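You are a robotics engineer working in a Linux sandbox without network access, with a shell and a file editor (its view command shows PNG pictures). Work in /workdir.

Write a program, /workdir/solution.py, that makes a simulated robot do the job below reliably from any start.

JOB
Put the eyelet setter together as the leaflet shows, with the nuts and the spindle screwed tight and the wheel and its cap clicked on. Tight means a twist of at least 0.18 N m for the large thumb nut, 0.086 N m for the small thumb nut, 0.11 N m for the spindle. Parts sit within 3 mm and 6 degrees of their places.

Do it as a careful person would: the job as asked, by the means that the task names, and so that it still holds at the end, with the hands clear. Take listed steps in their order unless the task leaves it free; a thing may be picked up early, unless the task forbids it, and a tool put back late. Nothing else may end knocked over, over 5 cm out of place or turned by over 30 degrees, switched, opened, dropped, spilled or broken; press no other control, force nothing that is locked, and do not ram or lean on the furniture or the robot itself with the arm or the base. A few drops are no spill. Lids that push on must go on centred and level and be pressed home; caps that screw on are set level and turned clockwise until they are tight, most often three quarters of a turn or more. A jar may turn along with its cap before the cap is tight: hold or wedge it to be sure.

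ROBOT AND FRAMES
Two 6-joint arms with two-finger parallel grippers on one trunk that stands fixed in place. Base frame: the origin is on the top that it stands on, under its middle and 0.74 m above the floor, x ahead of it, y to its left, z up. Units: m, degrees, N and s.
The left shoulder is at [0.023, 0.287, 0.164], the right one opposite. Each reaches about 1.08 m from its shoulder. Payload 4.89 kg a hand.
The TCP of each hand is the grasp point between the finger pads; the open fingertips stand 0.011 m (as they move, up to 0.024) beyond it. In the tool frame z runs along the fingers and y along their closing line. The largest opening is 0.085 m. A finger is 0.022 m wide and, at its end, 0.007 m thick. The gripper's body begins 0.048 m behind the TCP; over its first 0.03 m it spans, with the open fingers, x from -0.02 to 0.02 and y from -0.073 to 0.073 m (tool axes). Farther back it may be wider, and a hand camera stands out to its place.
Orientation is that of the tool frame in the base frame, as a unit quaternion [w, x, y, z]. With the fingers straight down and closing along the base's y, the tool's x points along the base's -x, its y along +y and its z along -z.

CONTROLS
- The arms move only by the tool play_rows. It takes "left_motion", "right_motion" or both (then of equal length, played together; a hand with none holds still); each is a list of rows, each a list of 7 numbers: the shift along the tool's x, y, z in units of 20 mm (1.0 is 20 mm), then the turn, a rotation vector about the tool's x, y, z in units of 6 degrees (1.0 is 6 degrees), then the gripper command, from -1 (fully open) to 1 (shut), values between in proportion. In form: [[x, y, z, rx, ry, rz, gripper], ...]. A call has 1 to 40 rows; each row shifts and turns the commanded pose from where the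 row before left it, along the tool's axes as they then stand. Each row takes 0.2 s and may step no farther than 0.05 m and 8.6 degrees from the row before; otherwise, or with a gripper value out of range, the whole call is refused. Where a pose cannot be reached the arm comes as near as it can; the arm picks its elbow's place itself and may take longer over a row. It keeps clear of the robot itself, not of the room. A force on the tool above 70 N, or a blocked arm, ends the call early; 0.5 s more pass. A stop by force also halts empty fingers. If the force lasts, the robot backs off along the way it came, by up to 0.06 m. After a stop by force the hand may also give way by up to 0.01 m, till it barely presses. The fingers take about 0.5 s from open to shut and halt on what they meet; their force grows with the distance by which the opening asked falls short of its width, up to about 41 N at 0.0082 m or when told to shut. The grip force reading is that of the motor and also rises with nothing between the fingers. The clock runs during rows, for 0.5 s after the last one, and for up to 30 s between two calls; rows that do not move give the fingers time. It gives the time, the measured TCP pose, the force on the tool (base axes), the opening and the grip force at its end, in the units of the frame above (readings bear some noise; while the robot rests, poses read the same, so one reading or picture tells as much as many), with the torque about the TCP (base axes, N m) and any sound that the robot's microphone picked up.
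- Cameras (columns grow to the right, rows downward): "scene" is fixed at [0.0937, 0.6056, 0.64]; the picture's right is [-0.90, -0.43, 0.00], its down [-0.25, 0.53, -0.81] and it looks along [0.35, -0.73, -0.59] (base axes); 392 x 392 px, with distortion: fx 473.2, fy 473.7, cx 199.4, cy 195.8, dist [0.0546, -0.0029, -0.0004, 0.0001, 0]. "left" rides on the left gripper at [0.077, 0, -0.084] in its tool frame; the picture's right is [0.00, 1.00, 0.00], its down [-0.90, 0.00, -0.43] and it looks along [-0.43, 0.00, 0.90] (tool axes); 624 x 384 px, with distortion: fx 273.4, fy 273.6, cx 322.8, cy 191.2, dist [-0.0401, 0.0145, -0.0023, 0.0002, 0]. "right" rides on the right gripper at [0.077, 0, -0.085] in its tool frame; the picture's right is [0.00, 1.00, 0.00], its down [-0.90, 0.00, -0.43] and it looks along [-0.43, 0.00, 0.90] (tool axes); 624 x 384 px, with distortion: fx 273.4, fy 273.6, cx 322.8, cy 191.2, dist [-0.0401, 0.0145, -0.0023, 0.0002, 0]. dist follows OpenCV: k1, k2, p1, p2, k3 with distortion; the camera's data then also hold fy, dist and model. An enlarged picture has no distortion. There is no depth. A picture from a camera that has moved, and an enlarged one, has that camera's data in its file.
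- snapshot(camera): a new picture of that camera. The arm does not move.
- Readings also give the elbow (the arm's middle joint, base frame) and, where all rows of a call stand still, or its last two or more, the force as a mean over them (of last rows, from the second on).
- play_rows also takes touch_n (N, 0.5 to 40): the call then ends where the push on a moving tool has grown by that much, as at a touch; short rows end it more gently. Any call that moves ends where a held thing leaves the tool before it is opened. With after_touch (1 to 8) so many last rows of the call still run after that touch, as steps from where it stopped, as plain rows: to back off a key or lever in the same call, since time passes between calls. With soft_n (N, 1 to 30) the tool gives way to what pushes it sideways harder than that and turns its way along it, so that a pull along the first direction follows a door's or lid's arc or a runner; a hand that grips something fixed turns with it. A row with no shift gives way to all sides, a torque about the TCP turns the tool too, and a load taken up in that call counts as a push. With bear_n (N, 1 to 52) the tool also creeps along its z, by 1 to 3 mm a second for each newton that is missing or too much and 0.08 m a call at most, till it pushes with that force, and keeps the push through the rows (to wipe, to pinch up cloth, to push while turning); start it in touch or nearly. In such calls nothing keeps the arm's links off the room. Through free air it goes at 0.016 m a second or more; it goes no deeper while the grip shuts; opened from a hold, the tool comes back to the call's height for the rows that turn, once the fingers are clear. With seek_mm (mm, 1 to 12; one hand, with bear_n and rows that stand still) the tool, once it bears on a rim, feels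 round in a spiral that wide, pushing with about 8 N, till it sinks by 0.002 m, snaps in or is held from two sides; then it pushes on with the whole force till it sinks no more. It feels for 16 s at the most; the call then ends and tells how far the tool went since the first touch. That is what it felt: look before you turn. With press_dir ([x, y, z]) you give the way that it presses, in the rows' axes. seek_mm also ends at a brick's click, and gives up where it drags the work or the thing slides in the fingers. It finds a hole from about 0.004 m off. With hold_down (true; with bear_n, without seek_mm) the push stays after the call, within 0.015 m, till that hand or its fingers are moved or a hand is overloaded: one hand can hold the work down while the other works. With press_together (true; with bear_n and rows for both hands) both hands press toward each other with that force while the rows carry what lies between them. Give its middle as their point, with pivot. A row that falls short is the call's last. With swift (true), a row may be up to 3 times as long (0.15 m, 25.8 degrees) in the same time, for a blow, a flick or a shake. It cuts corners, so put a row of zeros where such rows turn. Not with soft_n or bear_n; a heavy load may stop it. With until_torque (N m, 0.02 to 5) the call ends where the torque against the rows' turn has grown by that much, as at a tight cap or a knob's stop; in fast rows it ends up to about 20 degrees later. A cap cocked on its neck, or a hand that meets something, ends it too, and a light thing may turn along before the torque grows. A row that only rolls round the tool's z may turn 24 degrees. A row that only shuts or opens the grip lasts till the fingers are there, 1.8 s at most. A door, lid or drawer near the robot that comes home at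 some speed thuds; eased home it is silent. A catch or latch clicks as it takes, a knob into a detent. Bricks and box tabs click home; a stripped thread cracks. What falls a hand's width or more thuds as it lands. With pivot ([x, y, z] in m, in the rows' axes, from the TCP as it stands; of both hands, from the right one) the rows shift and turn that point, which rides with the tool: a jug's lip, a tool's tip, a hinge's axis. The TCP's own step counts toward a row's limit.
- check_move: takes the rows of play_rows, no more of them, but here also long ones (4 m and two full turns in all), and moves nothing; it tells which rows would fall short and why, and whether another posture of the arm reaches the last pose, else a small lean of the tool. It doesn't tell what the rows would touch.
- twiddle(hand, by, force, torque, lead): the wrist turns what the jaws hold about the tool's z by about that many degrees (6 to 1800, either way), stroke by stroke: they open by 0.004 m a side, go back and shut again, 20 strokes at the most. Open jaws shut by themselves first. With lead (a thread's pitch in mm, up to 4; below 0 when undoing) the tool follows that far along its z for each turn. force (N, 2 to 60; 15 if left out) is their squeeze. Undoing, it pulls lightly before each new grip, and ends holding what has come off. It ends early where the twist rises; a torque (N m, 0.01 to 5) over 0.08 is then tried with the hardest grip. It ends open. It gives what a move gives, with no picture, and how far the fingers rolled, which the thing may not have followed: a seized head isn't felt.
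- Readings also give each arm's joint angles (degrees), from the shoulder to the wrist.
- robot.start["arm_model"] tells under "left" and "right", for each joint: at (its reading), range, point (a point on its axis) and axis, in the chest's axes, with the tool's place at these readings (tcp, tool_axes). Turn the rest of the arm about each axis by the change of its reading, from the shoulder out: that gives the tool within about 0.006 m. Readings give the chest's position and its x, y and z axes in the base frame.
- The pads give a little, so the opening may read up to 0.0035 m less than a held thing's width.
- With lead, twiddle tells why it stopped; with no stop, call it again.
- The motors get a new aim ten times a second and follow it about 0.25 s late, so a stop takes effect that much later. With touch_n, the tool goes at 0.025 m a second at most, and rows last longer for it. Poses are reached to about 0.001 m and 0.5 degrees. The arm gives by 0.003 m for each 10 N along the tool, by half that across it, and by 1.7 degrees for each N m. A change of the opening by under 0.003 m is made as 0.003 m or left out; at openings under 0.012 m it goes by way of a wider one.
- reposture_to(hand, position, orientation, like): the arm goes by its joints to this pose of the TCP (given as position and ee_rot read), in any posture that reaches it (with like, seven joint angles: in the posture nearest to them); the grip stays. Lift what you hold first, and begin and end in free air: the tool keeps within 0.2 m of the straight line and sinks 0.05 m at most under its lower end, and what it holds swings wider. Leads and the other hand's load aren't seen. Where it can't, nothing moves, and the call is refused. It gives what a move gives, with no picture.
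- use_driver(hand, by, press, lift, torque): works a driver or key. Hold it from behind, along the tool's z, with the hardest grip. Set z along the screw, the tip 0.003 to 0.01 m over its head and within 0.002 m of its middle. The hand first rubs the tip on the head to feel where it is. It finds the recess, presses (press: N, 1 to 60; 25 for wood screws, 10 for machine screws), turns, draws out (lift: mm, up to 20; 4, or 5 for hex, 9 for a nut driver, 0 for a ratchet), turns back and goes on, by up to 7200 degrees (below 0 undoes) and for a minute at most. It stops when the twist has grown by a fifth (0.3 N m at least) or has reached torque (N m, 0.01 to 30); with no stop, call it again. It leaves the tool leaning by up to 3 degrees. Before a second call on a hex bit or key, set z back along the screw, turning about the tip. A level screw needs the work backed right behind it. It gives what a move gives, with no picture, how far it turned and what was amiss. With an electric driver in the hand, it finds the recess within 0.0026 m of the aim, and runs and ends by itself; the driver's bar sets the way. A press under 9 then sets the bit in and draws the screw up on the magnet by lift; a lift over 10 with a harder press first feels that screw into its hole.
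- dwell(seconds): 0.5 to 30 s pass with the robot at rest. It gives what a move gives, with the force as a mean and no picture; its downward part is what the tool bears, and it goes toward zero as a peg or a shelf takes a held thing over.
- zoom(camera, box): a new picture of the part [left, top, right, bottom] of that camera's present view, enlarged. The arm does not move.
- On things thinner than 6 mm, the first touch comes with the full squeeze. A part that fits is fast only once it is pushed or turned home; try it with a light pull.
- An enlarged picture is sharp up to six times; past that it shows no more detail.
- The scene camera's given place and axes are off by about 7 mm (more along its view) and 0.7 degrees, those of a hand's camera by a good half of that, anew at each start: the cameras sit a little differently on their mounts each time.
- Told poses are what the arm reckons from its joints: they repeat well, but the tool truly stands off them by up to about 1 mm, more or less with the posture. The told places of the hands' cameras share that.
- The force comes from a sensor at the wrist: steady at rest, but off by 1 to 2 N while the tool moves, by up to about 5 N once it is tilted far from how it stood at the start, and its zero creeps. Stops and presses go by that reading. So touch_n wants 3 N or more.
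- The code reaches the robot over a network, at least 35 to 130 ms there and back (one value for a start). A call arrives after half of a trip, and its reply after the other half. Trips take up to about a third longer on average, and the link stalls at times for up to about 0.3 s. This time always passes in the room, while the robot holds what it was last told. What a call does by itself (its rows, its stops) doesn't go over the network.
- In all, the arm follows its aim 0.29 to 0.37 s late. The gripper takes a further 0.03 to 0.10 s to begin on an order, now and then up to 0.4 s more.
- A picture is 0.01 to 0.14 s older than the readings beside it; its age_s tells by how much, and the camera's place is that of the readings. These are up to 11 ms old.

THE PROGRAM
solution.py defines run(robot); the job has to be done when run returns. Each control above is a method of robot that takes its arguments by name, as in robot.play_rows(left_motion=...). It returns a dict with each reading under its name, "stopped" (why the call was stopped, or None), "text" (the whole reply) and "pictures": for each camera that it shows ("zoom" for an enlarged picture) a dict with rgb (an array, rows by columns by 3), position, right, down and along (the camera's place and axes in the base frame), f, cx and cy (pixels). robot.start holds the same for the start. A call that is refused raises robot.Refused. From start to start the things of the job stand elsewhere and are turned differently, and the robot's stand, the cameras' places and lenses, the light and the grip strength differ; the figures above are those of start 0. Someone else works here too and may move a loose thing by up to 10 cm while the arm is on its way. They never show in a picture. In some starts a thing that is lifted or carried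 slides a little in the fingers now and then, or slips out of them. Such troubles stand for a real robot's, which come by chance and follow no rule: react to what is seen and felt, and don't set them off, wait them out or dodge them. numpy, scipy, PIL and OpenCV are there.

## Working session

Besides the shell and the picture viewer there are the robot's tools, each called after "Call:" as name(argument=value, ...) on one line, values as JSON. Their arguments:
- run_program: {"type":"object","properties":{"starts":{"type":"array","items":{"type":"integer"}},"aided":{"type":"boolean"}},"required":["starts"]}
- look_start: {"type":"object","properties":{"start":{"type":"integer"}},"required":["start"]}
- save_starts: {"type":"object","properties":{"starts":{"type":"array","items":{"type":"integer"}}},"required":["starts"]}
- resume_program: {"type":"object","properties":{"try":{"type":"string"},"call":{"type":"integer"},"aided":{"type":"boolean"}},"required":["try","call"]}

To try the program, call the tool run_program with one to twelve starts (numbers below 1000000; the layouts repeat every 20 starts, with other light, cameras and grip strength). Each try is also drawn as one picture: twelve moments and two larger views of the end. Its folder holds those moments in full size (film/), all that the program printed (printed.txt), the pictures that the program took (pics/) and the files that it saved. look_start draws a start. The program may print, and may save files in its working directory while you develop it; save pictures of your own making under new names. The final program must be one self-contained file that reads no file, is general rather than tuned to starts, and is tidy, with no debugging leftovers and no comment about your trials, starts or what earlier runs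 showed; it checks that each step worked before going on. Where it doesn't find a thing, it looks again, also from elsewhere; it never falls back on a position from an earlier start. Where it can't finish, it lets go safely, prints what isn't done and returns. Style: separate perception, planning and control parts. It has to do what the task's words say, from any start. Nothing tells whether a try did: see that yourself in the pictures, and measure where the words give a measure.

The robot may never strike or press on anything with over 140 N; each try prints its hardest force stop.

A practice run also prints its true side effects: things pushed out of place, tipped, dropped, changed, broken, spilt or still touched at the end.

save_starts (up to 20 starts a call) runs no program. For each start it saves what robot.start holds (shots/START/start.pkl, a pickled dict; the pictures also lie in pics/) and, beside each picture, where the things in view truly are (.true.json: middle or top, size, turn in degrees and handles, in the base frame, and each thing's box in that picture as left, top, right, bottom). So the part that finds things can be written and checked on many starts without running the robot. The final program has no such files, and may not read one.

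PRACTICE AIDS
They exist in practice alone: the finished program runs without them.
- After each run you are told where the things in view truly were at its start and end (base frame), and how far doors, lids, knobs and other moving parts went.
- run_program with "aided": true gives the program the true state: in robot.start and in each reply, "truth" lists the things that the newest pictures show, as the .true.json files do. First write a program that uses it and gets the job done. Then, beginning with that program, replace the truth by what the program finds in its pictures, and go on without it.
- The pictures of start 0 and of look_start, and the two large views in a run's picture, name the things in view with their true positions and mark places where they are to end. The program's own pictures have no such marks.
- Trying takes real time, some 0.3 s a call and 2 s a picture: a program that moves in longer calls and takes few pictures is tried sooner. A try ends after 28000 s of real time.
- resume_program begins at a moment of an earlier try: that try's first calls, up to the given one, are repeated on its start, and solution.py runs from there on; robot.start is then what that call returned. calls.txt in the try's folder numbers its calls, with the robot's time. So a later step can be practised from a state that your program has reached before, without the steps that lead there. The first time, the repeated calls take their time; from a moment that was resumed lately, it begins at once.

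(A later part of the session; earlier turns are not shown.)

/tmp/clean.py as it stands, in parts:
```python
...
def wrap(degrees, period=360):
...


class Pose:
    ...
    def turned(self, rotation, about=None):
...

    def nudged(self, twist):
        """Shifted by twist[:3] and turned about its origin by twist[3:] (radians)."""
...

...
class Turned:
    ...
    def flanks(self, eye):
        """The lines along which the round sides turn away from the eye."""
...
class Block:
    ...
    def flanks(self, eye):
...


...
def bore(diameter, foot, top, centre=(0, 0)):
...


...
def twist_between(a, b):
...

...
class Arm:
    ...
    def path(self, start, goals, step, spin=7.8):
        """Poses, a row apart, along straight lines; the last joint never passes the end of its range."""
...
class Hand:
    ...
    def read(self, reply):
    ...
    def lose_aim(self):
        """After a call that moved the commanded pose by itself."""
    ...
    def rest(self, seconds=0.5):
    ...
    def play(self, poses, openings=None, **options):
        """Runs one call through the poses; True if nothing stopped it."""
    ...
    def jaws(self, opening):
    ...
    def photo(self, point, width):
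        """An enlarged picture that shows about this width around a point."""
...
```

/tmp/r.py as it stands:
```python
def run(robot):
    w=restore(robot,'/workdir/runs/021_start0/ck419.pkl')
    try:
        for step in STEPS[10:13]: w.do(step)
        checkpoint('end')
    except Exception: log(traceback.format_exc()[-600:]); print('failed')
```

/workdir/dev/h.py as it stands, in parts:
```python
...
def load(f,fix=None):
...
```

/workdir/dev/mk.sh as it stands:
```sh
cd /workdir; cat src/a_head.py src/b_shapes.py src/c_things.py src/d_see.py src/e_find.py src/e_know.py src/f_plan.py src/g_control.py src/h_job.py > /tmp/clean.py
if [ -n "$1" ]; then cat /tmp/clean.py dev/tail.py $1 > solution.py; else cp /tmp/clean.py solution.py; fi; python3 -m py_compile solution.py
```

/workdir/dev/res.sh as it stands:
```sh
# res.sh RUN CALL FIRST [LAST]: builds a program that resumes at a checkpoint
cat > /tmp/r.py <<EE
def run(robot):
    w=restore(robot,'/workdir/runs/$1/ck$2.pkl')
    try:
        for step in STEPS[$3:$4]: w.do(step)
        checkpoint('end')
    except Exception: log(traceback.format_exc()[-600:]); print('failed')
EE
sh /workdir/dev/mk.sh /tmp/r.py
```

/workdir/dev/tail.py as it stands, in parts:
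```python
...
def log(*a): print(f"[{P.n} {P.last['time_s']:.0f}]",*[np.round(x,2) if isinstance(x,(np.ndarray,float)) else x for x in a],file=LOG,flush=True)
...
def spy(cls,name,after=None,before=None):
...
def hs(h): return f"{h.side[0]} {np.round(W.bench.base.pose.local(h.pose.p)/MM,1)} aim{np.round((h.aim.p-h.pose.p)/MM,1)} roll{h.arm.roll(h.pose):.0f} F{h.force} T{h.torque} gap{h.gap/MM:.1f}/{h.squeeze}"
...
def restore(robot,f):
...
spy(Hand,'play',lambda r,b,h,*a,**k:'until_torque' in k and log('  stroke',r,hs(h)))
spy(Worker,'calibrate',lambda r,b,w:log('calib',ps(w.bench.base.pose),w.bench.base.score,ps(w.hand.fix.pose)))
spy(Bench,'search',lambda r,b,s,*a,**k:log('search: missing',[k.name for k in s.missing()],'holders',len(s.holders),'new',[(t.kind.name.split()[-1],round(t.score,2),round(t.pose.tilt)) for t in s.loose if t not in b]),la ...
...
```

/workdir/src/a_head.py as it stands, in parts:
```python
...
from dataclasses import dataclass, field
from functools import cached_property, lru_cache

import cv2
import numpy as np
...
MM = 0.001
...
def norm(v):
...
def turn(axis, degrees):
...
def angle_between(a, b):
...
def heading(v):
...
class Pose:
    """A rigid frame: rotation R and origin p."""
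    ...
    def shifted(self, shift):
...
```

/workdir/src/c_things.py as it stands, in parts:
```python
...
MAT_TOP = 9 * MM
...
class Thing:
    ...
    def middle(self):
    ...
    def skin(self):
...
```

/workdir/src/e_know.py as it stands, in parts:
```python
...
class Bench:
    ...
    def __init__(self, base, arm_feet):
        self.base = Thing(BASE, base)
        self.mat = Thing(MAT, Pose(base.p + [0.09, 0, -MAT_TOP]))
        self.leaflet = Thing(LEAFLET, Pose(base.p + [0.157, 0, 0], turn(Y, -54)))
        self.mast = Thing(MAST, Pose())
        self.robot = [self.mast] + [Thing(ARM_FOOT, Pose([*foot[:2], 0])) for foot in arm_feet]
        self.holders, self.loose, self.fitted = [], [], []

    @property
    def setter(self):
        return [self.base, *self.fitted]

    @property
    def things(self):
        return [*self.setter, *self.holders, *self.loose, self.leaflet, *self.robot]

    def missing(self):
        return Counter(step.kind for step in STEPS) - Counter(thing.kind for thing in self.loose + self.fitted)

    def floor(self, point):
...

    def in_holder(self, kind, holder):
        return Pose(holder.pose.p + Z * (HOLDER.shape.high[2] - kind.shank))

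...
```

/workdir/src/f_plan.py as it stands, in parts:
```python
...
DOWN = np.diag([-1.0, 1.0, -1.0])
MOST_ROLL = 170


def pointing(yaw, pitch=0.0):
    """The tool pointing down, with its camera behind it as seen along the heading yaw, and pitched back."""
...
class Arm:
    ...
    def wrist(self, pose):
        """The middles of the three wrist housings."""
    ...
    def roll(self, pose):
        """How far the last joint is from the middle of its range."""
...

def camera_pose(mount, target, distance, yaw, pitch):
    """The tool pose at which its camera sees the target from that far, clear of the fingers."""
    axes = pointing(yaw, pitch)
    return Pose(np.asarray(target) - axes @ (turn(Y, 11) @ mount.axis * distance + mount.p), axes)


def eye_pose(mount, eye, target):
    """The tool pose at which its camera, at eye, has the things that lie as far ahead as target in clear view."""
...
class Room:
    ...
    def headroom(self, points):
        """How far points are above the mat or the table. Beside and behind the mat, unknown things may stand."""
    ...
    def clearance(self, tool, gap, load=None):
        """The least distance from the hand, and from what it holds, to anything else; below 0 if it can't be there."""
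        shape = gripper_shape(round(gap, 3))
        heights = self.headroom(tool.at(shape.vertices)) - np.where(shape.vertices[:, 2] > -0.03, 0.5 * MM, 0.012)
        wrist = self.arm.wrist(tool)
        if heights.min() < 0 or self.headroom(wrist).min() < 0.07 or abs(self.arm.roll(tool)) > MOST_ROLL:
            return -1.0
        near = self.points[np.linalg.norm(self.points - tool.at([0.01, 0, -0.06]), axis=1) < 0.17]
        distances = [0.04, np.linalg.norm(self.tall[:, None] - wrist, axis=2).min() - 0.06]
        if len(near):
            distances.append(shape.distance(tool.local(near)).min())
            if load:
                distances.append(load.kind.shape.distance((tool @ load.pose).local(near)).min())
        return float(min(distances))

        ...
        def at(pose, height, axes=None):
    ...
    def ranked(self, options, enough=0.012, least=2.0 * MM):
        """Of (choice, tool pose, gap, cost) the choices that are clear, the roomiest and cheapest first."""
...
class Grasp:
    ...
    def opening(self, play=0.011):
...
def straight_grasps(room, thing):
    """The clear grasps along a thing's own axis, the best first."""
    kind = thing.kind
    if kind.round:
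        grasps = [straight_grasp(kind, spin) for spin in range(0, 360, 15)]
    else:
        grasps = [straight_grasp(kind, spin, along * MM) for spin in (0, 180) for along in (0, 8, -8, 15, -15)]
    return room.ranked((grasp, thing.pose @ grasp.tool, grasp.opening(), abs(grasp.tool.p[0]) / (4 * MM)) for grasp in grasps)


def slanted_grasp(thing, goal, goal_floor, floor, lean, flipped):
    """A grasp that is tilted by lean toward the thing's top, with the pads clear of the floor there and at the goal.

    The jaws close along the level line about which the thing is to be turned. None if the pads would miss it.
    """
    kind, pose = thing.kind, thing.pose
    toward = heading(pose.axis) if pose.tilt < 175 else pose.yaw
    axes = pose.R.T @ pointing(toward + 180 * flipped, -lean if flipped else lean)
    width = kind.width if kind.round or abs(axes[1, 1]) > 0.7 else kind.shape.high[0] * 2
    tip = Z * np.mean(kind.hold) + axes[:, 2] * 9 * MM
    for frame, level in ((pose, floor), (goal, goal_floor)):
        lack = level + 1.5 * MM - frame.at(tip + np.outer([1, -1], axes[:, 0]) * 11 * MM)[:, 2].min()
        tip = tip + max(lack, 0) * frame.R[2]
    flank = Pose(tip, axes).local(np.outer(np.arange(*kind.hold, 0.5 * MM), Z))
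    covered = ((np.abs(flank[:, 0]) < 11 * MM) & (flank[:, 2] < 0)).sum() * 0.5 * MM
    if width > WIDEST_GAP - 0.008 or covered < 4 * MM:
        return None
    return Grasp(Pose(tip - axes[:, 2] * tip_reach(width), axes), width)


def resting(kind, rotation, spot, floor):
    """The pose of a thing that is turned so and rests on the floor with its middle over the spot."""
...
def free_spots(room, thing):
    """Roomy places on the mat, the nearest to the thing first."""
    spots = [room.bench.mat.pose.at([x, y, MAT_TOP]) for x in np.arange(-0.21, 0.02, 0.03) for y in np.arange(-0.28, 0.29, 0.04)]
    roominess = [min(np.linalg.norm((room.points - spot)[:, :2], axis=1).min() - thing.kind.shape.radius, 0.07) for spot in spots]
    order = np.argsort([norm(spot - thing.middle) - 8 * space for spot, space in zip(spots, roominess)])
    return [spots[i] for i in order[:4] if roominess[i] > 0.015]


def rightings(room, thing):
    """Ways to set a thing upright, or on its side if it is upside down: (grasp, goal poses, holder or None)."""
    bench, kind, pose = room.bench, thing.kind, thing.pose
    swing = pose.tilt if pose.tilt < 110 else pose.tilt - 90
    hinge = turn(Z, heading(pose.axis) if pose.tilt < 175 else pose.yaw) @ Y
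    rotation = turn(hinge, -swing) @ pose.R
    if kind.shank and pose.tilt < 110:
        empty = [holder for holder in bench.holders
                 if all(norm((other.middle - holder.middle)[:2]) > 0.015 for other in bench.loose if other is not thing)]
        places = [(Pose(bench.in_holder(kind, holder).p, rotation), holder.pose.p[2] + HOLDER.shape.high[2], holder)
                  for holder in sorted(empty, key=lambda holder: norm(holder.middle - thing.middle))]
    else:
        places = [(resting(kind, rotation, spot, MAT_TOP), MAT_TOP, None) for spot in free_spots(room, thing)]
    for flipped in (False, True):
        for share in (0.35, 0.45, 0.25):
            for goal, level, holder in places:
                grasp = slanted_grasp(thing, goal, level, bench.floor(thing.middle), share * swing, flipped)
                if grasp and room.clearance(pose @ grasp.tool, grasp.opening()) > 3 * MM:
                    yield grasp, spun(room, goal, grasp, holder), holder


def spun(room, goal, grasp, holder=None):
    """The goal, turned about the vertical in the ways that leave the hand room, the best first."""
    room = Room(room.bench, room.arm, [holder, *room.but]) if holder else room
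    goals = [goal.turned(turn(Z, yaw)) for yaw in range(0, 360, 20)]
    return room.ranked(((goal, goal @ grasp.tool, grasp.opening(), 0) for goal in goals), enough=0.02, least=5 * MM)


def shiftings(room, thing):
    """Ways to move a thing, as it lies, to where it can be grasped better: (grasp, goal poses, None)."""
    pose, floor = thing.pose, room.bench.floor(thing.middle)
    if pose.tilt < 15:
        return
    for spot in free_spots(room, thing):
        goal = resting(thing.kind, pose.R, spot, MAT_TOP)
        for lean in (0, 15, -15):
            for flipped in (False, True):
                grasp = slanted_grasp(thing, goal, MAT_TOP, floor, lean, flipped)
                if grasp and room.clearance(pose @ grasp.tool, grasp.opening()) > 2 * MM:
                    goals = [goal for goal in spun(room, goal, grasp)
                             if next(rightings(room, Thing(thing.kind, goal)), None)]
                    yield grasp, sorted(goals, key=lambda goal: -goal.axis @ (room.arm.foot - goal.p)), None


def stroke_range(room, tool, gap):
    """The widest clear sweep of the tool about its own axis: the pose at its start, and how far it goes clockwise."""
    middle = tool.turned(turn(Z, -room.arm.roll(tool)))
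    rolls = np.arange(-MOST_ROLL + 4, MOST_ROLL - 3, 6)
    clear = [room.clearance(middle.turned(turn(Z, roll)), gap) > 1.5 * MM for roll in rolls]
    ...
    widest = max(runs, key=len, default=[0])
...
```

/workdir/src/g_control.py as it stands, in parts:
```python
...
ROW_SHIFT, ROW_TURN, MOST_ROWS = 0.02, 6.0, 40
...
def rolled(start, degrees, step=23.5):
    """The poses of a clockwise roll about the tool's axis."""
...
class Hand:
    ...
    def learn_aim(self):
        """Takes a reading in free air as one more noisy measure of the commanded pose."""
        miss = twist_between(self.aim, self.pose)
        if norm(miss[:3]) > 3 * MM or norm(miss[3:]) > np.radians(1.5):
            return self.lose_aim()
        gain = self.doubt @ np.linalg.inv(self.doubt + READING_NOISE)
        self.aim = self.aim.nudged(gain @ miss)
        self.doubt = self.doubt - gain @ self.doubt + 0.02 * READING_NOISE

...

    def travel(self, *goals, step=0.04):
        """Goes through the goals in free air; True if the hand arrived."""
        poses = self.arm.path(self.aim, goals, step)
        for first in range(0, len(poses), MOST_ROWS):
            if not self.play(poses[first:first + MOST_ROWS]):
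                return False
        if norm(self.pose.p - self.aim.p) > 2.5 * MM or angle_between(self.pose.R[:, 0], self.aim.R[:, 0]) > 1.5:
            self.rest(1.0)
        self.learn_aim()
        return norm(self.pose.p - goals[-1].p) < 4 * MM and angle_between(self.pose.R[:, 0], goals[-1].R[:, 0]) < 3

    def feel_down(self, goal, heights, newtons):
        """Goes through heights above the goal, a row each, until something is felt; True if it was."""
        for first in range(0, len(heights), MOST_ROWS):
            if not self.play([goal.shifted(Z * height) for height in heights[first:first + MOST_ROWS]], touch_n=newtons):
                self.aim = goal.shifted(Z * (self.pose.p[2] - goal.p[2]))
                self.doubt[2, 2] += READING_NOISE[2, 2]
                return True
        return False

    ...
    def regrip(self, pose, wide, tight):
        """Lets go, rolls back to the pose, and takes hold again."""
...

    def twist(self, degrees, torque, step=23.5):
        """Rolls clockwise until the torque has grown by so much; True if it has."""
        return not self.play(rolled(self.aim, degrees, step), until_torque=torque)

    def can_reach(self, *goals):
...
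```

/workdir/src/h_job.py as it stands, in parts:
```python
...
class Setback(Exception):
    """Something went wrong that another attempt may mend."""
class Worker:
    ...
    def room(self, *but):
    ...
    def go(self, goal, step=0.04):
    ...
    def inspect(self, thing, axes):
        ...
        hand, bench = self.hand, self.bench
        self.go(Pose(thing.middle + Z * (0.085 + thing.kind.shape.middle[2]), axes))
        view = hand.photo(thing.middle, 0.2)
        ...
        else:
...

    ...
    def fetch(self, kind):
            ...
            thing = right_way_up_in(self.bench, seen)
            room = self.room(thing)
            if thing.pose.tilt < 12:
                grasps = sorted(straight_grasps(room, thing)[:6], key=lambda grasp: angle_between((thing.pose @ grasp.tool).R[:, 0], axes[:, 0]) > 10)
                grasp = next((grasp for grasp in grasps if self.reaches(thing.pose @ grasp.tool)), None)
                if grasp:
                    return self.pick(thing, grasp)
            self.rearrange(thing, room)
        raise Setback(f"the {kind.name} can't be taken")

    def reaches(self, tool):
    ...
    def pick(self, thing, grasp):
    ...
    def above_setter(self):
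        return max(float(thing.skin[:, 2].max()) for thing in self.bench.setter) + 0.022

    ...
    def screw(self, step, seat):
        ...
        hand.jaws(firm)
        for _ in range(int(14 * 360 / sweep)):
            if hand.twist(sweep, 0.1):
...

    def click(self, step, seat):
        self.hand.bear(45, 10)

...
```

```bash
cd /workdir; python3 - <<'EE'
import re
p='src/f_plan.py'; s=open(p).read()
s=s.replace('''def camera_pose(mount, target, distance, yaw, pitch):
    """The tool pose at which its camera sees the target from that far, clear of the fingers."""
    axes = pointing(yaw, pitch)
    return Pose(np.asarray(target) - axes @ (turn(Y, 11) @ mount.axis * distance + mount.p), axes)


''','')
s=s.replace('''MOST_ROLL = 170
''','''MOST_ROLL = 170
LEAST_REACH = 0.275                 # from the shoulder to the wrist
''')
s=s.replace('''        if heights.min() < 0 or self.headroom(wrist).min() < 0.07 or abs(self.arm.roll(tool)) > MOST_ROLL:
            return -1.0
''','''        cramped = abs(self.arm.roll(tool)) > MOST_ROLL or norm(wrist[0] - self.arm.foot) < LEAST_REACH
        if cramped or heights.min() < 0 or self.headroom(wrist).min() < 0.07:
            return -1.0
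''')
a=s.index('def slanted_grasp'); b=s.index('    width = kind.width if kind.round')
s=s[:a]+'''def approaches(room, thing):
    """Poses of the tool at a thing from which the hand could go on to take it, the best first."""
    tools = [thing.pose @ grasp.tool for grasp in straight_grasps(room, thing)[:4]]
    for leans in ((0,), (28, -28)):
        above = [Pose(thing.middle + 0.03 * Z, pointing(yaw, lean)) for yaw in range(0, 360, 45) for lean in leans]
        tools += room.ranked((tool, tool.shifted(0.02 * Z), thing.kind.width, 0) for tool in above)[:2]
    return tools


def lean_headings(thing):
    """The headings toward which the tool can lean and still close level on a thing's flanks."""
    if UPRIGHT < thing.pose.tilt < 180 - UPRIGHT:
        return [heading(thing.pose.axis)]
    return thing.pose.yaw + np.arange(0, 360, 45 if thing.kind.round else 180)


def slanted_grasp(thing, goal, goal_floor, floor, toward, lean, flipped):
    """A grasp that leans toward a heading, with the pads clear of the floor there and at the goal.

    None if the pads would miss the thing.
    """
    kind, pose = thing.kind, thing.pose
    axes = pose.R.T @ pointing(toward + 180 * flipped, -lean if flipped else lean)
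'''+s[b:]
s=s.replace('''    """The clear grasps along a thing's own axis, the best first."""
    kind = thing.kind
''','''    """The clear grasps along the axis of an upright thing, the best first."""
    kind = thing.kind
    if thing.pose.tilt > UPRIGHT:
        return []
''')
s=s.replace('''LEAST_REACH = 0.275''','''UPRIGHT = 12                        # a thing that is tilted by less counts as upright
LEAST_REACH = 0.275''')
s=s.replace('''    roominess = [min(''','''    spots = [spot for spot in spots if 0.3 < norm((spot - room.arm.foot)[:2]) < 0.7]
    roominess = [min(''')
a=s.index('def rightings'); b=s.index('def spun')
s=s[:a]+'''def rightings(room, thing):
    """Ways to set a thing upright, or on its side if it is upside down: (grasp, goal poses, holder or None)."""
    bench, kind, pose = room.bench, thing.kind, thing.pose
    swing = pose.tilt if pose.tilt < 110 else pose.tilt - 90
    holders = sorted(bench.empty_holders(thing), key=lambda holder: norm(holder.middle - thing.middle))
    for toward in lean_headings(thing) if swing > UPRIGHT else ():
        rotation = turn(turn(Z, toward) @ Y, -swing) @ pose.R
        if kind.shank and pose.tilt < 110:
            places = [(Pose(bench.in_holder(kind, holder).p, rotation), holder.top, holder) for holder in holders]
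        else:
            places = [(resting(kind, rotation, spot, MAT_TOP), MAT_TOP, None) for spot in free_spots(room, thing)]
        for flipped, share, (goal, level, holder) in product((False, True), (0.35, 0.45, 0.25), places):
            grasp = slanted_grasp(thing, goal, level, bench.floor(thing.middle), toward, share * swing, flipped)
            if grasp and room.clearance(pose @ grasp.tool, grasp.opening()) > 3 * MM:
                yield grasp, spun(room, goal, grasp, holder), holder


'''+s[b:]
a=s.index('def shiftings'); b=s.index('def stroke_range')
s=s[:a]+'''def shiftings(room, thing):
    """Ways to move a thing, as it lies, to where it can be grasped better: (grasp, goal poses, None)."""
    pose, floor = thing.pose, room.bench.floor(thing.middle)
    for spot in free_spots(room, thing):
        goal = resting(thing.kind, pose.R, spot, MAT_TOP)
        for lean, toward, flipped in product((0, 15, -15, 28, -28), lean_headings(thing), (False, True)):
            grasp = slanted_grasp(thing, goal, MAT_TOP, floor, toward, lean, flipped)
            if grasp and room.clearance(pose @ grasp.tool, grasp.opening()) > 2 * MM:
                moved = [Thing(thing.kind, goal) for goal in spun(room, goal, grasp)]
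                better = (there.pose for there in moved if straight_grasps(room, there) or any(rightings(room, there)))
                yield grasp, list(islice(better, 3)), None


'''+s[b:]
open(p,'w').write(s)

p='src/a_head.py'; s=open(p).read()
s=s.replace("from functools import cached_property, lru_cache\n","from functools import cached_property, lru_cache\nfrom itertools import islice, product\n")
open(p,'w').write(s)
p='src/c_things.py'; s=open(p).read()
s=s.replace('''    @property
    def foot(self):
        return float(self.pose.at(self.kind.shape.vertices)[:, 2].min())
''','''    @property
    def top(self):
        return float(self.pose.at(self.kind.shape.vertices)[:, 2].max())
''')
open(p,'w').write(s)
p='src/e_know.py'; s=open(p).read()
s=s.replace('''    def in_holder(self''','''    def empty_holders(self, but):
        taken = [thing.middle for thing in self.loose if thing is not but]
        return [holder for holder in self.holders if all(norm((holder.middle - middle)[:2]) > 0.015 for middle in taken)]

    def in_holder(self''')
open(p,'w').write(s)
p='src/h_job.py'; s=open(p).read()
s=s.replace("self.go(Pose(thing.middle + Z * (0.085 + thing.kind.shape.middle[2]), axes))","self.go(Pose(thing.middle - axes[:, 2] * (0.085 + thing.kind.shape.middle[2]), axes))")
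s=s.replace('''            if thing.pose.tilt < 12:
                grasps = sorted(straight_grasps(room, thing)[:6], key=lambda grasp: angle_between((thing.pose @ grasp.tool).R[:, 0], axes[:, 0]) > 10)
                grasp = next((grasp for grasp in grasps if self.reaches(thing.pose @ grasp.tool)), None)
                if grasp:
                    return self.pick(thing, grasp)
''','''            grasps = straight_grasps(room, thing)[:6]
            for grasp in sorted(grasps, key=lambda grasp: angle_between(thing.pose.R @ grasp.tool.R[:, 0], axes[:, 0]) > 10):
                if self.reaches(thing.pose @ grasp.tool):
                    return self.pick(thing, grasp)
''')
s=s.replace('''            room = self.room(thing)
            tools = [thing.pose @ grasp.tool for grasp in straight_grasps(room, thing)[:4]] if thing.pose.tilt < 12 else []
            above = [Pose(thing.middle + 0.03 * Z, pointing(yaw)) for yaw in range(0, 360, 45)]
            tools += room.ranked((tool, tool.shifted(0.06 * Z), hand.gap, 0) for tool in above)[:2]
            for tool in tools:
''','''            for tool in approaches(self.room(thing), thing):
''')
s=s.replace("max(float(thing.skin[:, 2].max()) for thing in self.bench.setter)","max(thing.top for thing in self.bench.setter)")
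open(p,'w').write(s)
EE
grep -n "\.foot" src/*.py | grep -v "arm.foot\|self.foot"; sh dev/res.sh 023_start0 491 11 13
```

```text
(no output)
```

Call:
resume_program(try="023_start0", call=491)

```text
start 0: the program ran to its end; ended at 985 s after 112 calls; force stops 0; side effects: none; picture: runs/026_start0/film.png
truly, at the start (base frame, m): lower die middle [0.48, -0.005, 0.037], turned -90.0 degrees; cloth fence middle [0.27, -0.14, 0.016], turned -87.0 degrees; return spring middle [0.414, 0.175, 0.029], turned -161.0 degrees; buffer middle [0.232, 0.113, 0.015], turned 59.0 degrees; return spring middle [0.427, -0.306, 0.029], turned -54.0 degrees; buffer middle [0.309, -0.247, 0.015], turned -107.0 degrees; ram plate middle [0.36, 0.162, 0.016], turned -87.0 degrees; top punch middle [0.499, -0.428, 0.028], turned -34.0 degrees; yoke middle [0.37, -0.43, 0.016], turned -18.0 degrees; large thumb nut middle [0.154, -0.114, 0.007], turned 50.0 degrees; large thumb nut middle [0.265, -0.275, 0.016], turned 90.0 degrees; small thumb nut middle [0.275, 0.141, 0.016], turned -168.0 degrees; spindle middle [0.491, -0.21, 0.022], turned -122.0 degrees; hand wheel middle [0.548, 0.169, 0.02], turned -26.0 degrees; hub cap middle [0.439, -0.254, 0.015], turned -122.0 degrees; leaflet middle [0.634, -0.14, 0.142], turned -90.0 degrees
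truly, at the end (base frame, m): lower die middle [0.368, -0.141, 0.031], turned -74.0 degrees; cloth fence middle [0.416, -0.14, 0.038], turned -89.0 degrees; return spring middle [0.367, -0.188, 0.051], turned 171.0 degrees; buffer middle [0.368, -0.189, 0.091], turned 43.0 degrees; return spring middle [0.366, -0.093, 0.051], turned -22.0 degrees; buffer middle [0.367, -0.093, 0.091], turned -92.0 degrees; ram plate middle [0.367, -0.141, 0.078], turned -89.0 degrees; yoke middle [0.368, -0.141, 0.113], turned 91.0 degrees; large thumb nut middle [0.367, -0.092, 0.127], turned -174.0 degrees; large thumb nut middle [0.368, -0.188, 0.127], turned -84.0 degrees; small thumb nut middle [0.415, -0.16, 0.052], turned 110.0 degrees; spindle middle [0.482, -0.204, 0.022], turned 148.0 degrees; hand wheel middle [0.548, 0.169, 0.02], turned -26.0 degrees; hub cap middle [0.439, -0.254, 0.015], turned -121.0 degrees
failed
```

```bash
cd /workdir; cut -c1-200 runs/026_start0/log.txt | grep -v "stroke True" | head -70
```

```text
[491 790] CHECKPOINT 11 large thumb nut
[494 794]  close large thumb nut 0.73 [ 261.8 -327.7    9.2] t0.8 y-1 moved [0.1  0.37 0.02]
[499 801]   feel False r [-115.3 -186.1   27.4] aim[-0.5  0.6 -0.3] roll8 F[ 0.1 -0.7  0.8] T[ 0.12 -0.01 -0.03] gap39.6/0.2
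[502 804]  picked r [-115.9 -185.2   47.3] aim[ 0.1 -0.2 -0.2] roll8 F[ 0.  -0.9 -0.2] T[ 0.14  0.   -0.04] gap28.0/40.2 lean 14.59
[504 806]  inhand 0.81 was 0.77 prior off [-0.26  0.31  0.  ]
[507 810]   feel True r [ -26.8 -198.7   27.3] aim[-1.  -0.2  0. ] roll8 F[ 0.1 -1.   1.8] T[ 0.14  0.01 -0.02] gap28.0/40.6
[512 816]  close large thumb nut 0.66 [ 350.3 -339.7    9.1] t0.8 y-1 moved [ 0.74  0.08 -0.  ]
[516 822]   feel False r [ -31.5 -198.6   26.9] aim[ 0.1 -0.4 -0.3] roll-4 F[0.  0.3 0. ] T[-0.03 -0.01 -0.04] gap39.6/0.1
[519 825]  picked r [ -31.7 -198.5   46.7] aim[ 0.3 -0.4 -0.1] roll-4 F[ 0.3  0.1 -0.9] T[ 0.    0.03 -0.03] gap27.2/40.6 lean 0.7
[521 830]  setter 0.57 moved [0.21 0.07] 0.14
[523 832]  inhand 0.78 was 0.78 prior off [0.02 0.33 0.  ]
[526 836]   feel True r [-12.3 -47.4 149.8] aim[ 0.7 -0.6  0. ] roll164 F[-0.7  0.  -0.6] T[ 0.04  0.04 -0.02] gap27.2/40.7
[527 838]   nudge r [-12.2 -47.8 148. ] aim[ 0.6 -0.2 -0.6] roll164 F[-0.3  0.3 -0.5] T[-0.03  0.03  0.  ] gap27.2/41.1
[528 840]   nudge r [-12.2 -47.7 150.3] aim[ 0.6 -0.3 -0.5] roll164 F[ 0.   0.1 -1. ] T[-0.01  0.   -0.02] gap27.2/40.6
[529 842]   feel True r [-12.7 -47.7 145.5] aim[ 1.1 -0.3  0. ] roll164 F[-0.4 -0.3  0.3] T[0.05 0.08 0.  ] gap27.2/40.6
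[529 842] CHECKPOINT screw
[543 907]   stroke False r [-13.3 -47.8 138.2] aim[0. 0. 0.] roll-25 F[ 0.  -0.4  0. ] T[ 0.06  0.04 -0.27] gap27.2/17.9
[547 913] SETBACK the hand didn't get where it should
[574 935] search: missing [] holders 3 new [('spindle', 0.51, 90), ('wheel', 0.65, 0), ('cap', 0.71, 0), ('nut', 0.47, 76)]
[578 947]  close large thumb nut 0.0 [ 657.1 -444.    24.3] t104.0 y-111 moved [-2.27 -1.07  0.  ]
[584 953] search: missing [] holders 3 new [('nut', 0.49, 97)]
[584 953]  around ('[ 710.9 -338.1   22.6] t100.4 y90', 0.49)
[585 958] SETBACK the large thumb nut lies out of reach
[589 964] SETBACK the large thumb nut lies out of reach
[593 970] SETBACK the large thumb nut lies out of reach
[597 976] SETBACK the large thumb nut lies out of reach
[601 982] SETBACK the large thumb nut lies out of reach
[603 985] 838, in run
    for step in STEPS[11:13]: w.do(step)
                              ~~~~^^^^^^
  File "solution.py", line 1786, in g
    r=f(*a,**k)
  File "solution.py", line 1640, in do
    return self.fit_part(step)
           ~~~~~~~~~~~~~^^^^^^
  File "solution.py", line 1655, in fit_part
    self.fetch(step.kind)
    ~~~~~~~~~~^^^^^^^^^^^
  File "solution.py", line 1513, in fetch
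    axes = self.choose_hand(thing, attempt)
  File "solution.py", line 1537, in choose_hand
    raise Setback(f"the {thing.kind.name} lies out of reach")
<run_path>.Setback: the large thumb nut lies out of reach
```

```bash
cd /workdir; cat > dev/r2.py <<'EE'
def run(robot):
    w=restore(robot,'/workdir/runs/026_start0/ck529.pkl'); P.n=543
    hand=w.hand; hand.lose_aim(); hand.opening=.024
    log(hs(hand),hand.pose.yaw)
    hand.rest(); log(hs(hand),hand.pose.yaw)
    hand.jaws(.036); hand.rest(); log('open',hs(hand),hand.pose.yaw)
    hand.lose_aim()
    hand.jaws(0); hand.rest(); log('shut',hs(hand),hand.pose.yaw)
    for i in range(24):
        p=hand.aim.turned(turn(hand.aim.axis,1.5 if i<12 else 4))
        hand.play([p]*4)
        v=hand.photo(hand.pose.p,.2) if i%6==5 else None
        tr=[(t['name'][:10],t.get('turn')) for t in getattr(P,'truth',[]) if 'large' in t['name'] or 'base' in t['name'] or 'yoke' in t['name']] if v else ''
        log(i,round(hand.aim.yaw,1),round(hand.pose.yaw,1),hand.torque[2],hand.force,hand.gap,tr, hand.reply['text'][-150:] if i==23 else '')
EE
sh dev/mk.sh dev/r2.py; python3 -c "
import json;print(json.load(open('shots/0/pics/000_scene.true.json')))" 2>/dev/null | cut -c1-500 || ls shots/0 shots/0/pics
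```

```text
{'time_s': 0.0, 'things': [{'name': 'lower die', 'centre': [0.48, -0.005, 0.037], 'size': [0.022, 0.022, 0.032], 'yaw': -90.0, 'tilt': 0, 'foot_top_z': [0.021, 0.053], 'box': [144, 228, 155, 240]}, {'name': 'cloth fence', 'centre': [0.27, -0.14, 0.016], 'size': [0.072, 0.018, 0.014], 'yaw': -87.0, 'tilt': 0, 'foot_top_z': [0.009, 0.023], 'box': [263, 220, 281, 249]}, {'name': 'return spring', 'centre': [0.414, 0.175, 0.029], 'size': [0.021, 0.021, 0.04], 'yaw': -161.0, 'tilt': 0, 'foot_top_z': [
```

Call:
resume_program(try="026_start0", call=52, aided=true)

```text
start 0: the program ran to its end; ended at 108 s after 33 calls; force stops 0; side effects: press fence is still touched; picture: runs/027_start0/film.png
truly, at the start (base frame, m): lower die middle [0.48, -0.005, 0.037], turned -90.0 degrees; cloth fence middle [0.27, -0.14, 0.016], turned -87.0 degrees; return spring middle [0.414, 0.175, 0.029], turned -161.0 degrees; buffer middle [0.232, 0.113, 0.015], turned 59.0 degrees; return spring middle [0.427, -0.306, 0.029], turned -54.0 degrees; buffer middle [0.309, -0.247, 0.015], turned -107.0 degrees; ram plate middle [0.36, 0.162, 0.016], turned -87.0 degrees; top punch middle [0.499, -0.428, 0.028], turned -34.0 degrees; yoke middle [0.37, -0.43, 0.016], turned -18.0 degrees; large thumb nut middle [0.154, -0.114, 0.007], turned 50.0 degrees; large thumb nut middle [0.265, -0.275, 0.016], turned 90.0 degrees; small thumb nut middle [0.275, 0.141, 0.016], turned -168.0 degrees; spindle middle [0.491, -0.21, 0.022], turned -122.0 degrees; hand wheel middle [0.548, 0.169, 0.02], turned -26.0 degrees; hub cap middle [0.439, -0.254, 0.015], turned -122.0 degrees; leaflet middle [0.634, -0.14, 0.142], turned -90.0 degrees
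truly, at the end (base frame, m): lower die middle [0.48, -0.005, 0.037], turned -90.0 degrees; cloth fence middle [0.271, -0.14, 0.016], turned -153.0 degrees; return spring middle [0.414, 0.175, 0.029], turned -161.0 degrees; buffer middle [0.232, 0.113, 0.015], turned 59.0 degrees; return spring middle [0.427, -0.306, 0.029], turned -54.0 degrees; buffer middle [0.309, -0.247, 0.015], turned -107.0 degrees; ram plate middle [0.36, 0.162, 0.016], turned -87.0 degrees; large thumb nut middle [0.154, -0.114, 0.007], turned 50.0 degrees; large thumb nut middle [0.265, -0.275, 0.016], turned 90.0 degrees; small thumb nut middle [0.275, 0.141, 0.016], turned -168.0 degrees; spindle middle [0.482, -0.204, 0.022], turned 148.0 degrees; hand wheel middle [0.548, 0.169, 0.02], turned -26.0 degrees; hub cap middle [0.439, -0.254, 0.015], turned -122.0 degrees; setter base middle [0.38, -0.14, 0.071], turned -90.0 degrees; blue project board middle [0.47, -0.14, 0.019], turned -90.0 degrees; leaflet middle [0.634, -0.14, 0.142], turned -90.0 degrees
```

Call:
resume_program(try="026_start0", call=543, aided=true)

```text
start 0: the program ran to its end; ended at 953 s after 33 calls; force stops 0; side effects: press nut is still touched; picture: runs/028_start0/film.png
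truly, at the start (base frame, m): lower die middle [0.48, -0.005, 0.037], turned -90.0 degrees; cloth fence middle [0.27, -0.14, 0.016], turned -87.0 degrees; return spring middle [0.414, 0.175, 0.029], turned -161.0 degrees; buffer middle [0.232, 0.113, 0.015], turned 59.0 degrees; return spring middle [0.427, -0.306, 0.029], turned -54.0 degrees; buffer middle [0.309, -0.247, 0.015], turned -107.0 degrees; ram plate middle [0.36, 0.162, 0.016], turned -87.0 degrees; top punch middle [0.499, -0.428, 0.028], turned -34.0 degrees; yoke middle [0.37, -0.43, 0.016], turned -18.0 degrees; large thumb nut middle [0.154, -0.114, 0.007], turned 50.0 degrees; large thumb nut middle [0.265, -0.275, 0.016], turned 90.0 degrees; small thumb nut middle [0.275, 0.141, 0.016], turned -168.0 degrees; spindle middle [0.491, -0.21, 0.022], turned -122.0 degrees; hand wheel middle [0.548, 0.169, 0.02], turned -26.0 degrees; hub cap middle [0.439, -0.254, 0.015], turned -122.0 degrees; leaflet middle [0.634, -0.14, 0.142], turned -90.0 degrees
truly, at the end (base frame, m): lower die middle [0.368, -0.141, 0.031], turned -74.0 degrees; cloth fence middle [0.416, -0.14, 0.038], turned -89.0 degrees; return spring middle [0.366, -0.093, 0.051], turned -22.0 degrees; buffer middle [0.367, -0.093, 0.091], turned -92.0 degrees; ram plate middle [0.367, -0.141, 0.078], turned -89.0 degrees; top punch middle [0.367, -0.141, 0.078], turned 27.0 degrees; yoke middle [0.368, -0.141, 0.113], turned 91.0 degrees; large thumb nut middle [0.367, -0.092, 0.127], turned -174.0 degrees; large thumb nut middle [0.368, -0.188, 0.127], turned -94.0 degrees; small thumb nut middle [0.415, -0.16, 0.052], turned 110.0 degrees; spindle middle [0.482, -0.204, 0.022], turned 148.0 degrees; hand wheel middle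 [0.548, 0.169, 0.02], turned -26.0 degrees; setter base middle [0.379, -0.14, 0.071], turned -89.0 degrees; blue project board middle [0.47, -0.14, 0.019], turned -90.0 degrees; leaflet middle [0.634, -0.14, 0.142], turned -90.0 degrees
```

```bash
cd /workdir; cut -c1-330 runs/028_start0/log.txt
```

```text
[543 907] r [-13.5 -47.7 138.1] aim[0. 0. 0.] roll-25 F[ 0.  -0.4  0. ] T[ 0.06  0.04 -0.27] gap27.2/18.1 171.85
[544 908] r [-13.6 -47.7 138.1] aim[0.1 0.  0. ] roll-22 F[-0.5 -1.4  1. ] T[-0.08 -0.02 -0.12] gap27.6/16.6 175.18
[546 911] open r [-13.6 -47.7 138.1] aim[0.1 0.  0. ] roll-22 F[ 0.1 -0.3 -0.1] T[ 0.04  0.03 -0.03] gap36.8/0.0 175.18
[548 913] shut r [-13.6 -47.8 138.1] aim[0.  0.1 0. ] roll-22 F[-0.2 -0.5 -0.1] T[ 0.24  0.03 -0.07] gap27.2/40.9 174.84
[549 915] 0 173.7 173.9 0.07 [-0.5 -0.2 -0.1] 0.03  
[550 916] 1 172.2 172.3 0.02 [ 0.  -0.3  0. ] 0.03  
[551 918] 2 170.7 170.8 0.06 [ 0.7 -0.1 -0.2] 0.03  
[552 920] 3 169.2 169.4 0.22 [ 0.8  0.  -0.7] 0.03  
[553 921] 4 167.7 168.3 0.24 [ 0.1 -0.1 -0.1] 0.03  
[555 923] 5 166.2 166.4 0.15 [ 0.3 -0.5  0. ] 0.03 [('yoke', None), ('large thum', None), ('large thum', None), ('setter bas', None)] 
[556 925] 6 164.7 165.2 0.34 [ 1.  -0.4 -0.3] 0.03  
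[557 926] 7 163.2 163.6 0.38 [ 0.9  0.  -0.1] 0.03  
[558 928] 8 161.7 162.3 0.46 [ 1.2 -0.2  0.1] 0.03  
[559 930] 9 160.2 160.8 0.34 [-1.5  2.5  0.1] 0.03  
[560 931] 10 158.7 159.4 0.49 [ 0.4  4.1 -0.5] 0.03  
[562 933] 11 157.2 158.0 0.44 [-0.3  2.8 -0.1] 0.03 [('yoke', None), ('large thum', None), ('large thum', None), ('setter bas', None)] 
[563 934] 12 153.2 153.8 0.36 [ 1.3  0.9 -0.3] 0.03  
[564 936] 13 149.2 149.6 0.19 [-0.8 -0.6  0. ] 0.03  
[565 938] 14 145.2 145.8 0.1 [-0.7 -0.2  0.9] 0.03  
[566 940] 15 141.2 141.4 0.17 [ 1.4  0.7 -0.3] 0.03  
[567 941] 16 137.2 137.4 -0.01 [ 1.4  0.8 -0.2] 0.03  
[569 943] 17 133.2 133.9 0.3 [ 1.2  0.3 -0.5] 0.03 [('yoke', None), ('large thum', None), ('large thum', None), ('setter bas', None)] 
[570 944] 18 129.2 129.9 0.33 [-1.2 -0.3  0.5] 0.03  
[571 946] 19 125.2 125.7 0.33 [ 1.6  1.6 -0.4] 0.03  
[572 948] 20 121.2 121.7 0.31 [ 0.8 -0.5 -0.3] 0.03  
[573 949] 21 117.2 117.8 0.32 [1.7 0.3 0. ] 0.03  
[574 951] 22 113.2 113.6 0.16 [ 1.3  0.9 -0.6] 0.03  
[576 953] 23 109.2 109.7 0.12 [ 2.8  1.9 -0.2] 0.03 [('yoke', None), ('large thum', None), ('large thum', None), ('setter bas', None)] ow a turn about the tool's z of: [80.0, -260.0]
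chest position: [0.0, -0.0002, 0.1639]
chest axes: [[1.0, 0.0, 0.0], [0.0, 1.0, 0.0], [0.0, 0.0, 1.0]]
```

```bash
cd /workdir; python3 - <<'EE'
p='src/g_control.py'; s=open(p).read()
a=s.index('    def travel'); b=s.index('    def feel_down')
s=s[:a]+'''    def travel(self, *goals, step=0.04):
        """Goes through the goals in free air; True if the hand arrived."""
        for way in (goals, goals[-1:]):
            poses = self.arm.path(self.aim, way, step)
            for first in range(0, len(poses), MOST_ROWS):
                if not self.play(poses[first:first + MOST_ROWS]):
                    return False
            if not self.is_at(self.aim):
                self.rest(1.0)
            self.learn_aim()
            if self.is_at(goals[-1]):
                return True
        return False

    def is_at(self, pose):
        miss = twist_between(pose, self.pose)
        return norm(miss[:3]) < 3 * MM and norm(miss[3:]) < np.radians(1.5)

'''+s[b:]
s=s.replace('''        miss = twist_between(self.aim, self.pose)
        if norm(miss[:3]) > 3 * MM or norm(miss[3:]) > np.radians(1.5):
            return self.lose_aim()
''','''        if not self.is_at(self.aim):
            return self.lose_aim()
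''').replace("self.aim = self.aim.nudged(gain @ miss)","self.aim = self.aim.nudged(gain @ twist_between(self.aim, self.pose))")
s=s.replace('''    def twist(self, degrees, torque, step=23.5):
        """Rolls clockwise until the torque has grown by so much; True if it has."""
        return not self.play(rolled(self.aim, degrees, step), until_torque=torque)
''','''    def twist(self, degrees, torque):
        """Rolls clockwise until the torque has grown by so much; True if it has."""
        if self.play(rolled(self.aim, degrees), until_torque=torque):
            return False
        self.rest()
        self.lose_aim()
        return True

    def wind_up(self, degrees, torque):
        """Rolls clockwise bit by bit until it bears this torque; gives the most that it bore."""
        most = 0.0
        for pose in rolled(self.aim, degrees, 2.0):
            self.play([pose] * 2)
            most = max(most, self.torque[2])
            if most > torque:
                break
        return most
''')
open(p,'w').write(s)
p='src/h_job.py'; s=open(p).read()
a=s.index("        for _ in range(int(14 * 360"); b=s.index("    def click")
s=s[:a]+'''        for _ in range(int(16 * 360 / sweep)):
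            before = hand.arm.roll(hand.aim)
            stalled = hand.twist(sweep, 0.1)
            height = max(height - step.pitch * MM * (before - hand.arm.roll(hand.aim)) / 360, 0.0)
            hand.regrip(start.shifted(Z * height), opening, 0.0 if stalled else firm)
            if stalled:
                if hand.wind_up(min(sweep, 40), step.twist + 0.15) > 1.2 * step.twist + 0.04:
                    return
                hand.regrip(start.shifted(Z * height), opening, firm)
        raise Setback(f"the {kind.name} doesn't get tight")

'''+s[b:]
open(p,'w').write(s)
p='dev/tail.py'; s=open(p).read()
s=s.replace("spy(Worker,'calibrate'","spy(Hand,'wind_up',lambda r,b,h,*a:log('  wound',r,'by',wrap(b-h.aim.yaw),hs(h)),lambda h,*a:h.aim.yaw)\nspy(Worker,'calibrate'")
open(p,'w').write(s)
EE
sh dev/res.sh 026_start0 491 11 13; ls runs/026_start0/*.pkl | grep ck
```

```text
runs/026_start0/ck491.pkl
runs/026_start0/ck529.pkl
```

Call:
resume_program(try="023_start0", call=491)

```text
start 0: the program ran to its end; ended at 1087 s after 139 calls; force stops 0; side effects: none; picture: runs/029_start0/film.png
truly, at the start (base frame, m): lower die middle [0.48, -0.005, 0.037], turned -90.0 degrees; cloth fence middle [0.27, -0.14, 0.016], turned -87.0 degrees; return spring middle [0.414, 0.175, 0.029], turned -161.0 degrees; buffer middle [0.232, 0.113, 0.015], turned 59.0 degrees; return spring middle [0.427, -0.306, 0.029], turned -54.0 degrees; buffer middle [0.309, -0.247, 0.015], turned -107.0 degrees; ram plate middle [0.36, 0.162, 0.016], turned -87.0 degrees; top punch middle [0.499, -0.428, 0.028], turned -34.0 degrees; yoke middle [0.37, -0.43, 0.016], turned -18.0 degrees; large thumb nut middle [0.154, -0.114, 0.007], turned 50.0 degrees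; large thumb nut middle [0.265, -0.275, 0.016], turned 90.0 degrees; small thumb nut middle [0.275, 0.141, 0.016], turned -168.0 degrees; spindle middle [0.491, -0.21, 0.022], turned -122.0 degrees; hand wheel middle [0.548, 0.169, 0.02], turned -26.0 degrees; hub cap middle [0.439, -0.254, 0.015], turned -122.0 degrees; leaflet middle [0.634, -0.14, 0.142], turned -90.0 degrees
truly, at the end (base frame, m): lower die middle [0.368, -0.141, 0.031], turned -74.0 degrees; cloth fence middle [0.416, -0.14, 0.038], turned -89.0 degrees; return spring middle [0.366, -0.093, 0.051], turned -22.0 degrees; buffer middle [0.367, -0.093, 0.091], turned -92.0 degrees; ram plate middle [0.367, -0.141, 0.078], turned -89.0 degrees; yoke middle [0.368, -0.141, 0.113], turned 91.0 degrees; large thumb nut middle [0.367, -0.092, 0.127], turned -174.0 degrees; large thumb nut middle [0.368, -0.188, 0.127], turned -83.0 degrees; small thumb nut middle [0.416, -0.16, 0.052], turned 110.0 degrees; spindle middle [0.368, -0.141, 0.126], turned 32.0 degrees; hand wheel middle [0.548, 0.169, 0.02], turned -26.0 degrees; hub cap middle [0.439, -0.254, 0.015], turned -121.0 degrees; setter base middle [0.379, -0.14, 0.071], turned -89.0 degrees; blue project board middle [0.47, -0.14, 0.019], turned -90.0 degrees; leaflet middle [0.634, -0.14, 0.142], turned -90.0 degrees
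```

```bash
cd /workdir; cut -c1-200 runs/029_start0/log.txt | tail -n +12
```

```text
[526 837]   feel True r [-12.6 -47.9 149.9] aim[ 0.7 -0.1  0. ] roll164 F[-0.5 -0.5  0.4] T[ 0.06  0.04 -0.01] gap27.2/40.5
[527 839]   nudge r [-12.4 -47.9 149.9] aim[ 0.5 -0.1 -2.4] roll165 F[-5.5  0.2  6.2] T[ 0.08  0.22 -0.01] gap27.2/41.0
[528 840]   nudge r [-12.6 -47.9 149.9] aim[-0.1 -0.   0. ] roll164 F[-0.2 -0.4  0.7] T[ 0.08  0.06 -0.01] gap27.2/41.2
[529 842]   feel True r [-13.  -47.6 145.3] aim[ 0.3 -0.3  0. ] roll164 F[-0.5 -0.8  0. ] T[ 0.1   0.05 -0.04] gap27.2/40.6
[529 842] CHECKPOINT screw
[531 850]   stroke True r [-13.  -47.7 144.2] aim[ 0.3 -0.2  1.1] roll-166 F[-0.8 -0.4 -3.3] T[ 0.07 -0.05  0.02] gap27.2/21.1
[533 861]   stroke True r [-11.7 -47.1 143.1] aim[-0.3 -0.9  1. ] roll-166 F[-0.3  2.8 -0.1] T[ 0.01 -0.03  0.02] gap27.2/18.8
[535 872]   stroke True r [-11.6 -47.1 142. ] aim[-0.4 -0.9  0.9] roll-166 F[-0.2  2.3 -0.3] T[ 0.09 -0.06  0.  ] gap27.2/19.4
[537 881]   stroke True r [-11.8 -47.2 140.8] aim[-0.2 -0.8  1. ] roll-166 F[ 0.   2.6 -0.1] T[0.   0.02 0.01] gap27.2/19.5
[539 892]   stroke True r [-11.8 -47.  139.6] aim[-0.2 -1.   1. ] roll-166 F[ 1.6  4.7 -0.1] T[ 0.01 -0.09  0.02] gap27.2/19.2
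[541 902]   stroke True r [-12.  -47.3 138.8] aim[ 0.  -0.7  0.7] roll-166 F[-0.8  2.3 -0.3] T[ 0.02 -0.01  0.01] gap26.7/18.8
[543 911]   stroke False r [-13.  -47.5 138.1] aim[0. 0. 0.] roll-19 F[ 1.   0.4 -0.1] T[-0.11 -0.05 -0.19] gap27.2/20.3
[551 924]   wound 0.36 by 12.0 r [-12.4 -47.6 137.6] aim[ 0.4 -0.4  0.1] roll153 F[-0.2 -0.9  0.1] T[ 0.03 -0.02  0.36] gap27.2/40.7
[555 928]  setter 0.67 moved [-0.04  0.09] -0.09
[555 928]  verify (array([-0.2, -0.2,  0.1]), array([-0.1,  0. , -0. ]), 0.6)
[555 928] CHECKPOINT 12 spindle
[558 933]  close spindle 0.21 [ 474.4 -232.2   21.8] t90.0 y55 moved [-1.06  1.15 -0.  ]
[564 940] search: missing [] holders 3 new [('spindle', 0.57, 90)]
[564 940]  around ('[ 467.  -228.4   23.1] t90.4 y154', 0.57)
[569 949]   feel False r [109.3 -52.7  27. ] aim[ 0.3 -0.3  0.6] roll-141 F[ 0.  -0.1  2.4] T[ 0.12 -0.05  0.03] gap36.0/0.1
[572 952]  picked r [109.4 -52.9  68.6] aim[ 0.1 -0.1  0.8] roll-141 F[ 0.2 -0.1  0.6] T[ 0.11  0.01 -0.01] gap25.6/41.1 lean 22.61
[574 958]  inhand 0.81 was 0.76 prior off [0.2  0.2  0.01]
[578 962]   feel True r [  96.1 -149.5   69.9] aim[-0.2  0.3  0. ] roll-68 F[ 0.  -2.7 -2.9] T[ 0.34 -0.08  0.04] gap25.6/41.2
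[579 964]   nudge r [  96.  -149.3   67.7] aim[-0.1  0.1 -0.2] roll-68 F[ 0.9 -2.7 -3. ] T[ 0.36 -0.05  0.13] gap25.6/40.7
[580 965]   nudge r [  95.8 -149.3   70.2] aim[ 0.1  0.  -0.5] roll-68 F[ 0.5 -2.8 -3.9] T[ 0.48 -0.1   0.09] gap25.6/40.5
[581 971]   feel True r [  95.7 -149.1   48.6] aim[ 0.2 -0.1  0. ] roll-68 F[ 0.5 -2.8 -1.4] T[ 0.38 -0.04  0.08] gap25.6/40.7
[586 978]  close spindle 0.75 [ 480.3 -274.5   14.9] t0.0 y82 moved [0.41 0.71 0.01]
[590 984]   feel False r [  99.4 -134.5   60.4] aim[-0.2 -0.8  0.1] roll5 F[ 0.  -0.1  0.3] T[ 0.    0.   -0.02] gap36.8/0.0
[593 987]  picked r [  99.3 -134.5  102.1] aim[-0.1 -0.7  0.3] roll5 F[-0.2 -0.1 -1.4] T[ 0.03 -0.04 -0.03] gap25.6/40.8 lean 0.0
[595 992]  setter 0.66 moved [-0.28 -0.14] 0.02
[597 994]  inhand 0.76 was 0.7 prior off [ 0.11  0.29 -0.  ]
[600 1000]   feel True r [-12.8   0.  154.1] aim[ 1.  -0.4  0. ] roll164 F[-2.8 -0.4  0.4] T[-0.05  0.03 -0.02] gap25.6/40.4
[600 1000] CHECKPOINT screw
[602 1006]   stroke True r [-12.3  -0.3 152.5] aim[ 0.5 -0.1  1.6] roll-166 F[-1.9 -2.8 -4.5] T[-0.03  0.17  0.01] gap25.6/20.9
[604 1017]   stroke True r [-1.14e+01  1.00e-01  1.51e+02] aim[-0.3 -0.4  1.5] roll-166 F[ 1.2  0.6 -6.4] T[ 0.   -0.05 -0.03] gap26.0/19.5
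[606 1028]   stroke True r [-1.160e+01 -1.000e-01  1.509e+02] aim[-0.1 -0.2 -0. ] roll-166 F[-0.2 -0.1 -0.3] T[ 0.02 -0.01  0.03] gap25.6/19.3
[608 1038]   stroke True r [-11.7   0.  148.1] aim[ 0.  -0.3  1.2] roll-166 F[0.2 0.4 0.1] T[0.01 0.07 0.02] gap25.6/20.0
[610 1047]   stroke True r [-1.200e+01 -1.000e-01  1.458e+02] aim[ 0.3 -0.2  1.9] roll-166 F[ 0.2  0.5 -0.8] T[-0.03  0.01  0.01] gap26.0/20.2
[612 1057]   stroke True r [-1.190e+01 -1.000e-01  1.444e+02] aim[ 0.2 -0.2  1.6] roll-166 F[ 0.5  0.4 -0.9] T[0.03 0.02 0.01] gap25.6/19.4
[614 1066]   stroke False r [-11.9   0.  143.6] aim[0. 0. 0.] roll-1 F[-0.5 -0.2  0. ] T[ 0.02  0.01 -0.14] gap25.6/19.5
[626 1083]   wound 0.31 by 20.0 r [-12.    0.  143.3] aim[ 0.3 -0.3  0.4] roll144 F[-0.1  0.  -0.5] T[-0.03 -0.04  0.31] gap25.6/40.6
[630 1087]  setter 0.67 moved [ 0.33 -0.13] -0.05
[630 1087]  verify (array([ 0.2, -0. ,  0.4]), array([ 0.2, -0.1,  0. ]), 0.75)
[630 1087] CHECKPOINT end
```

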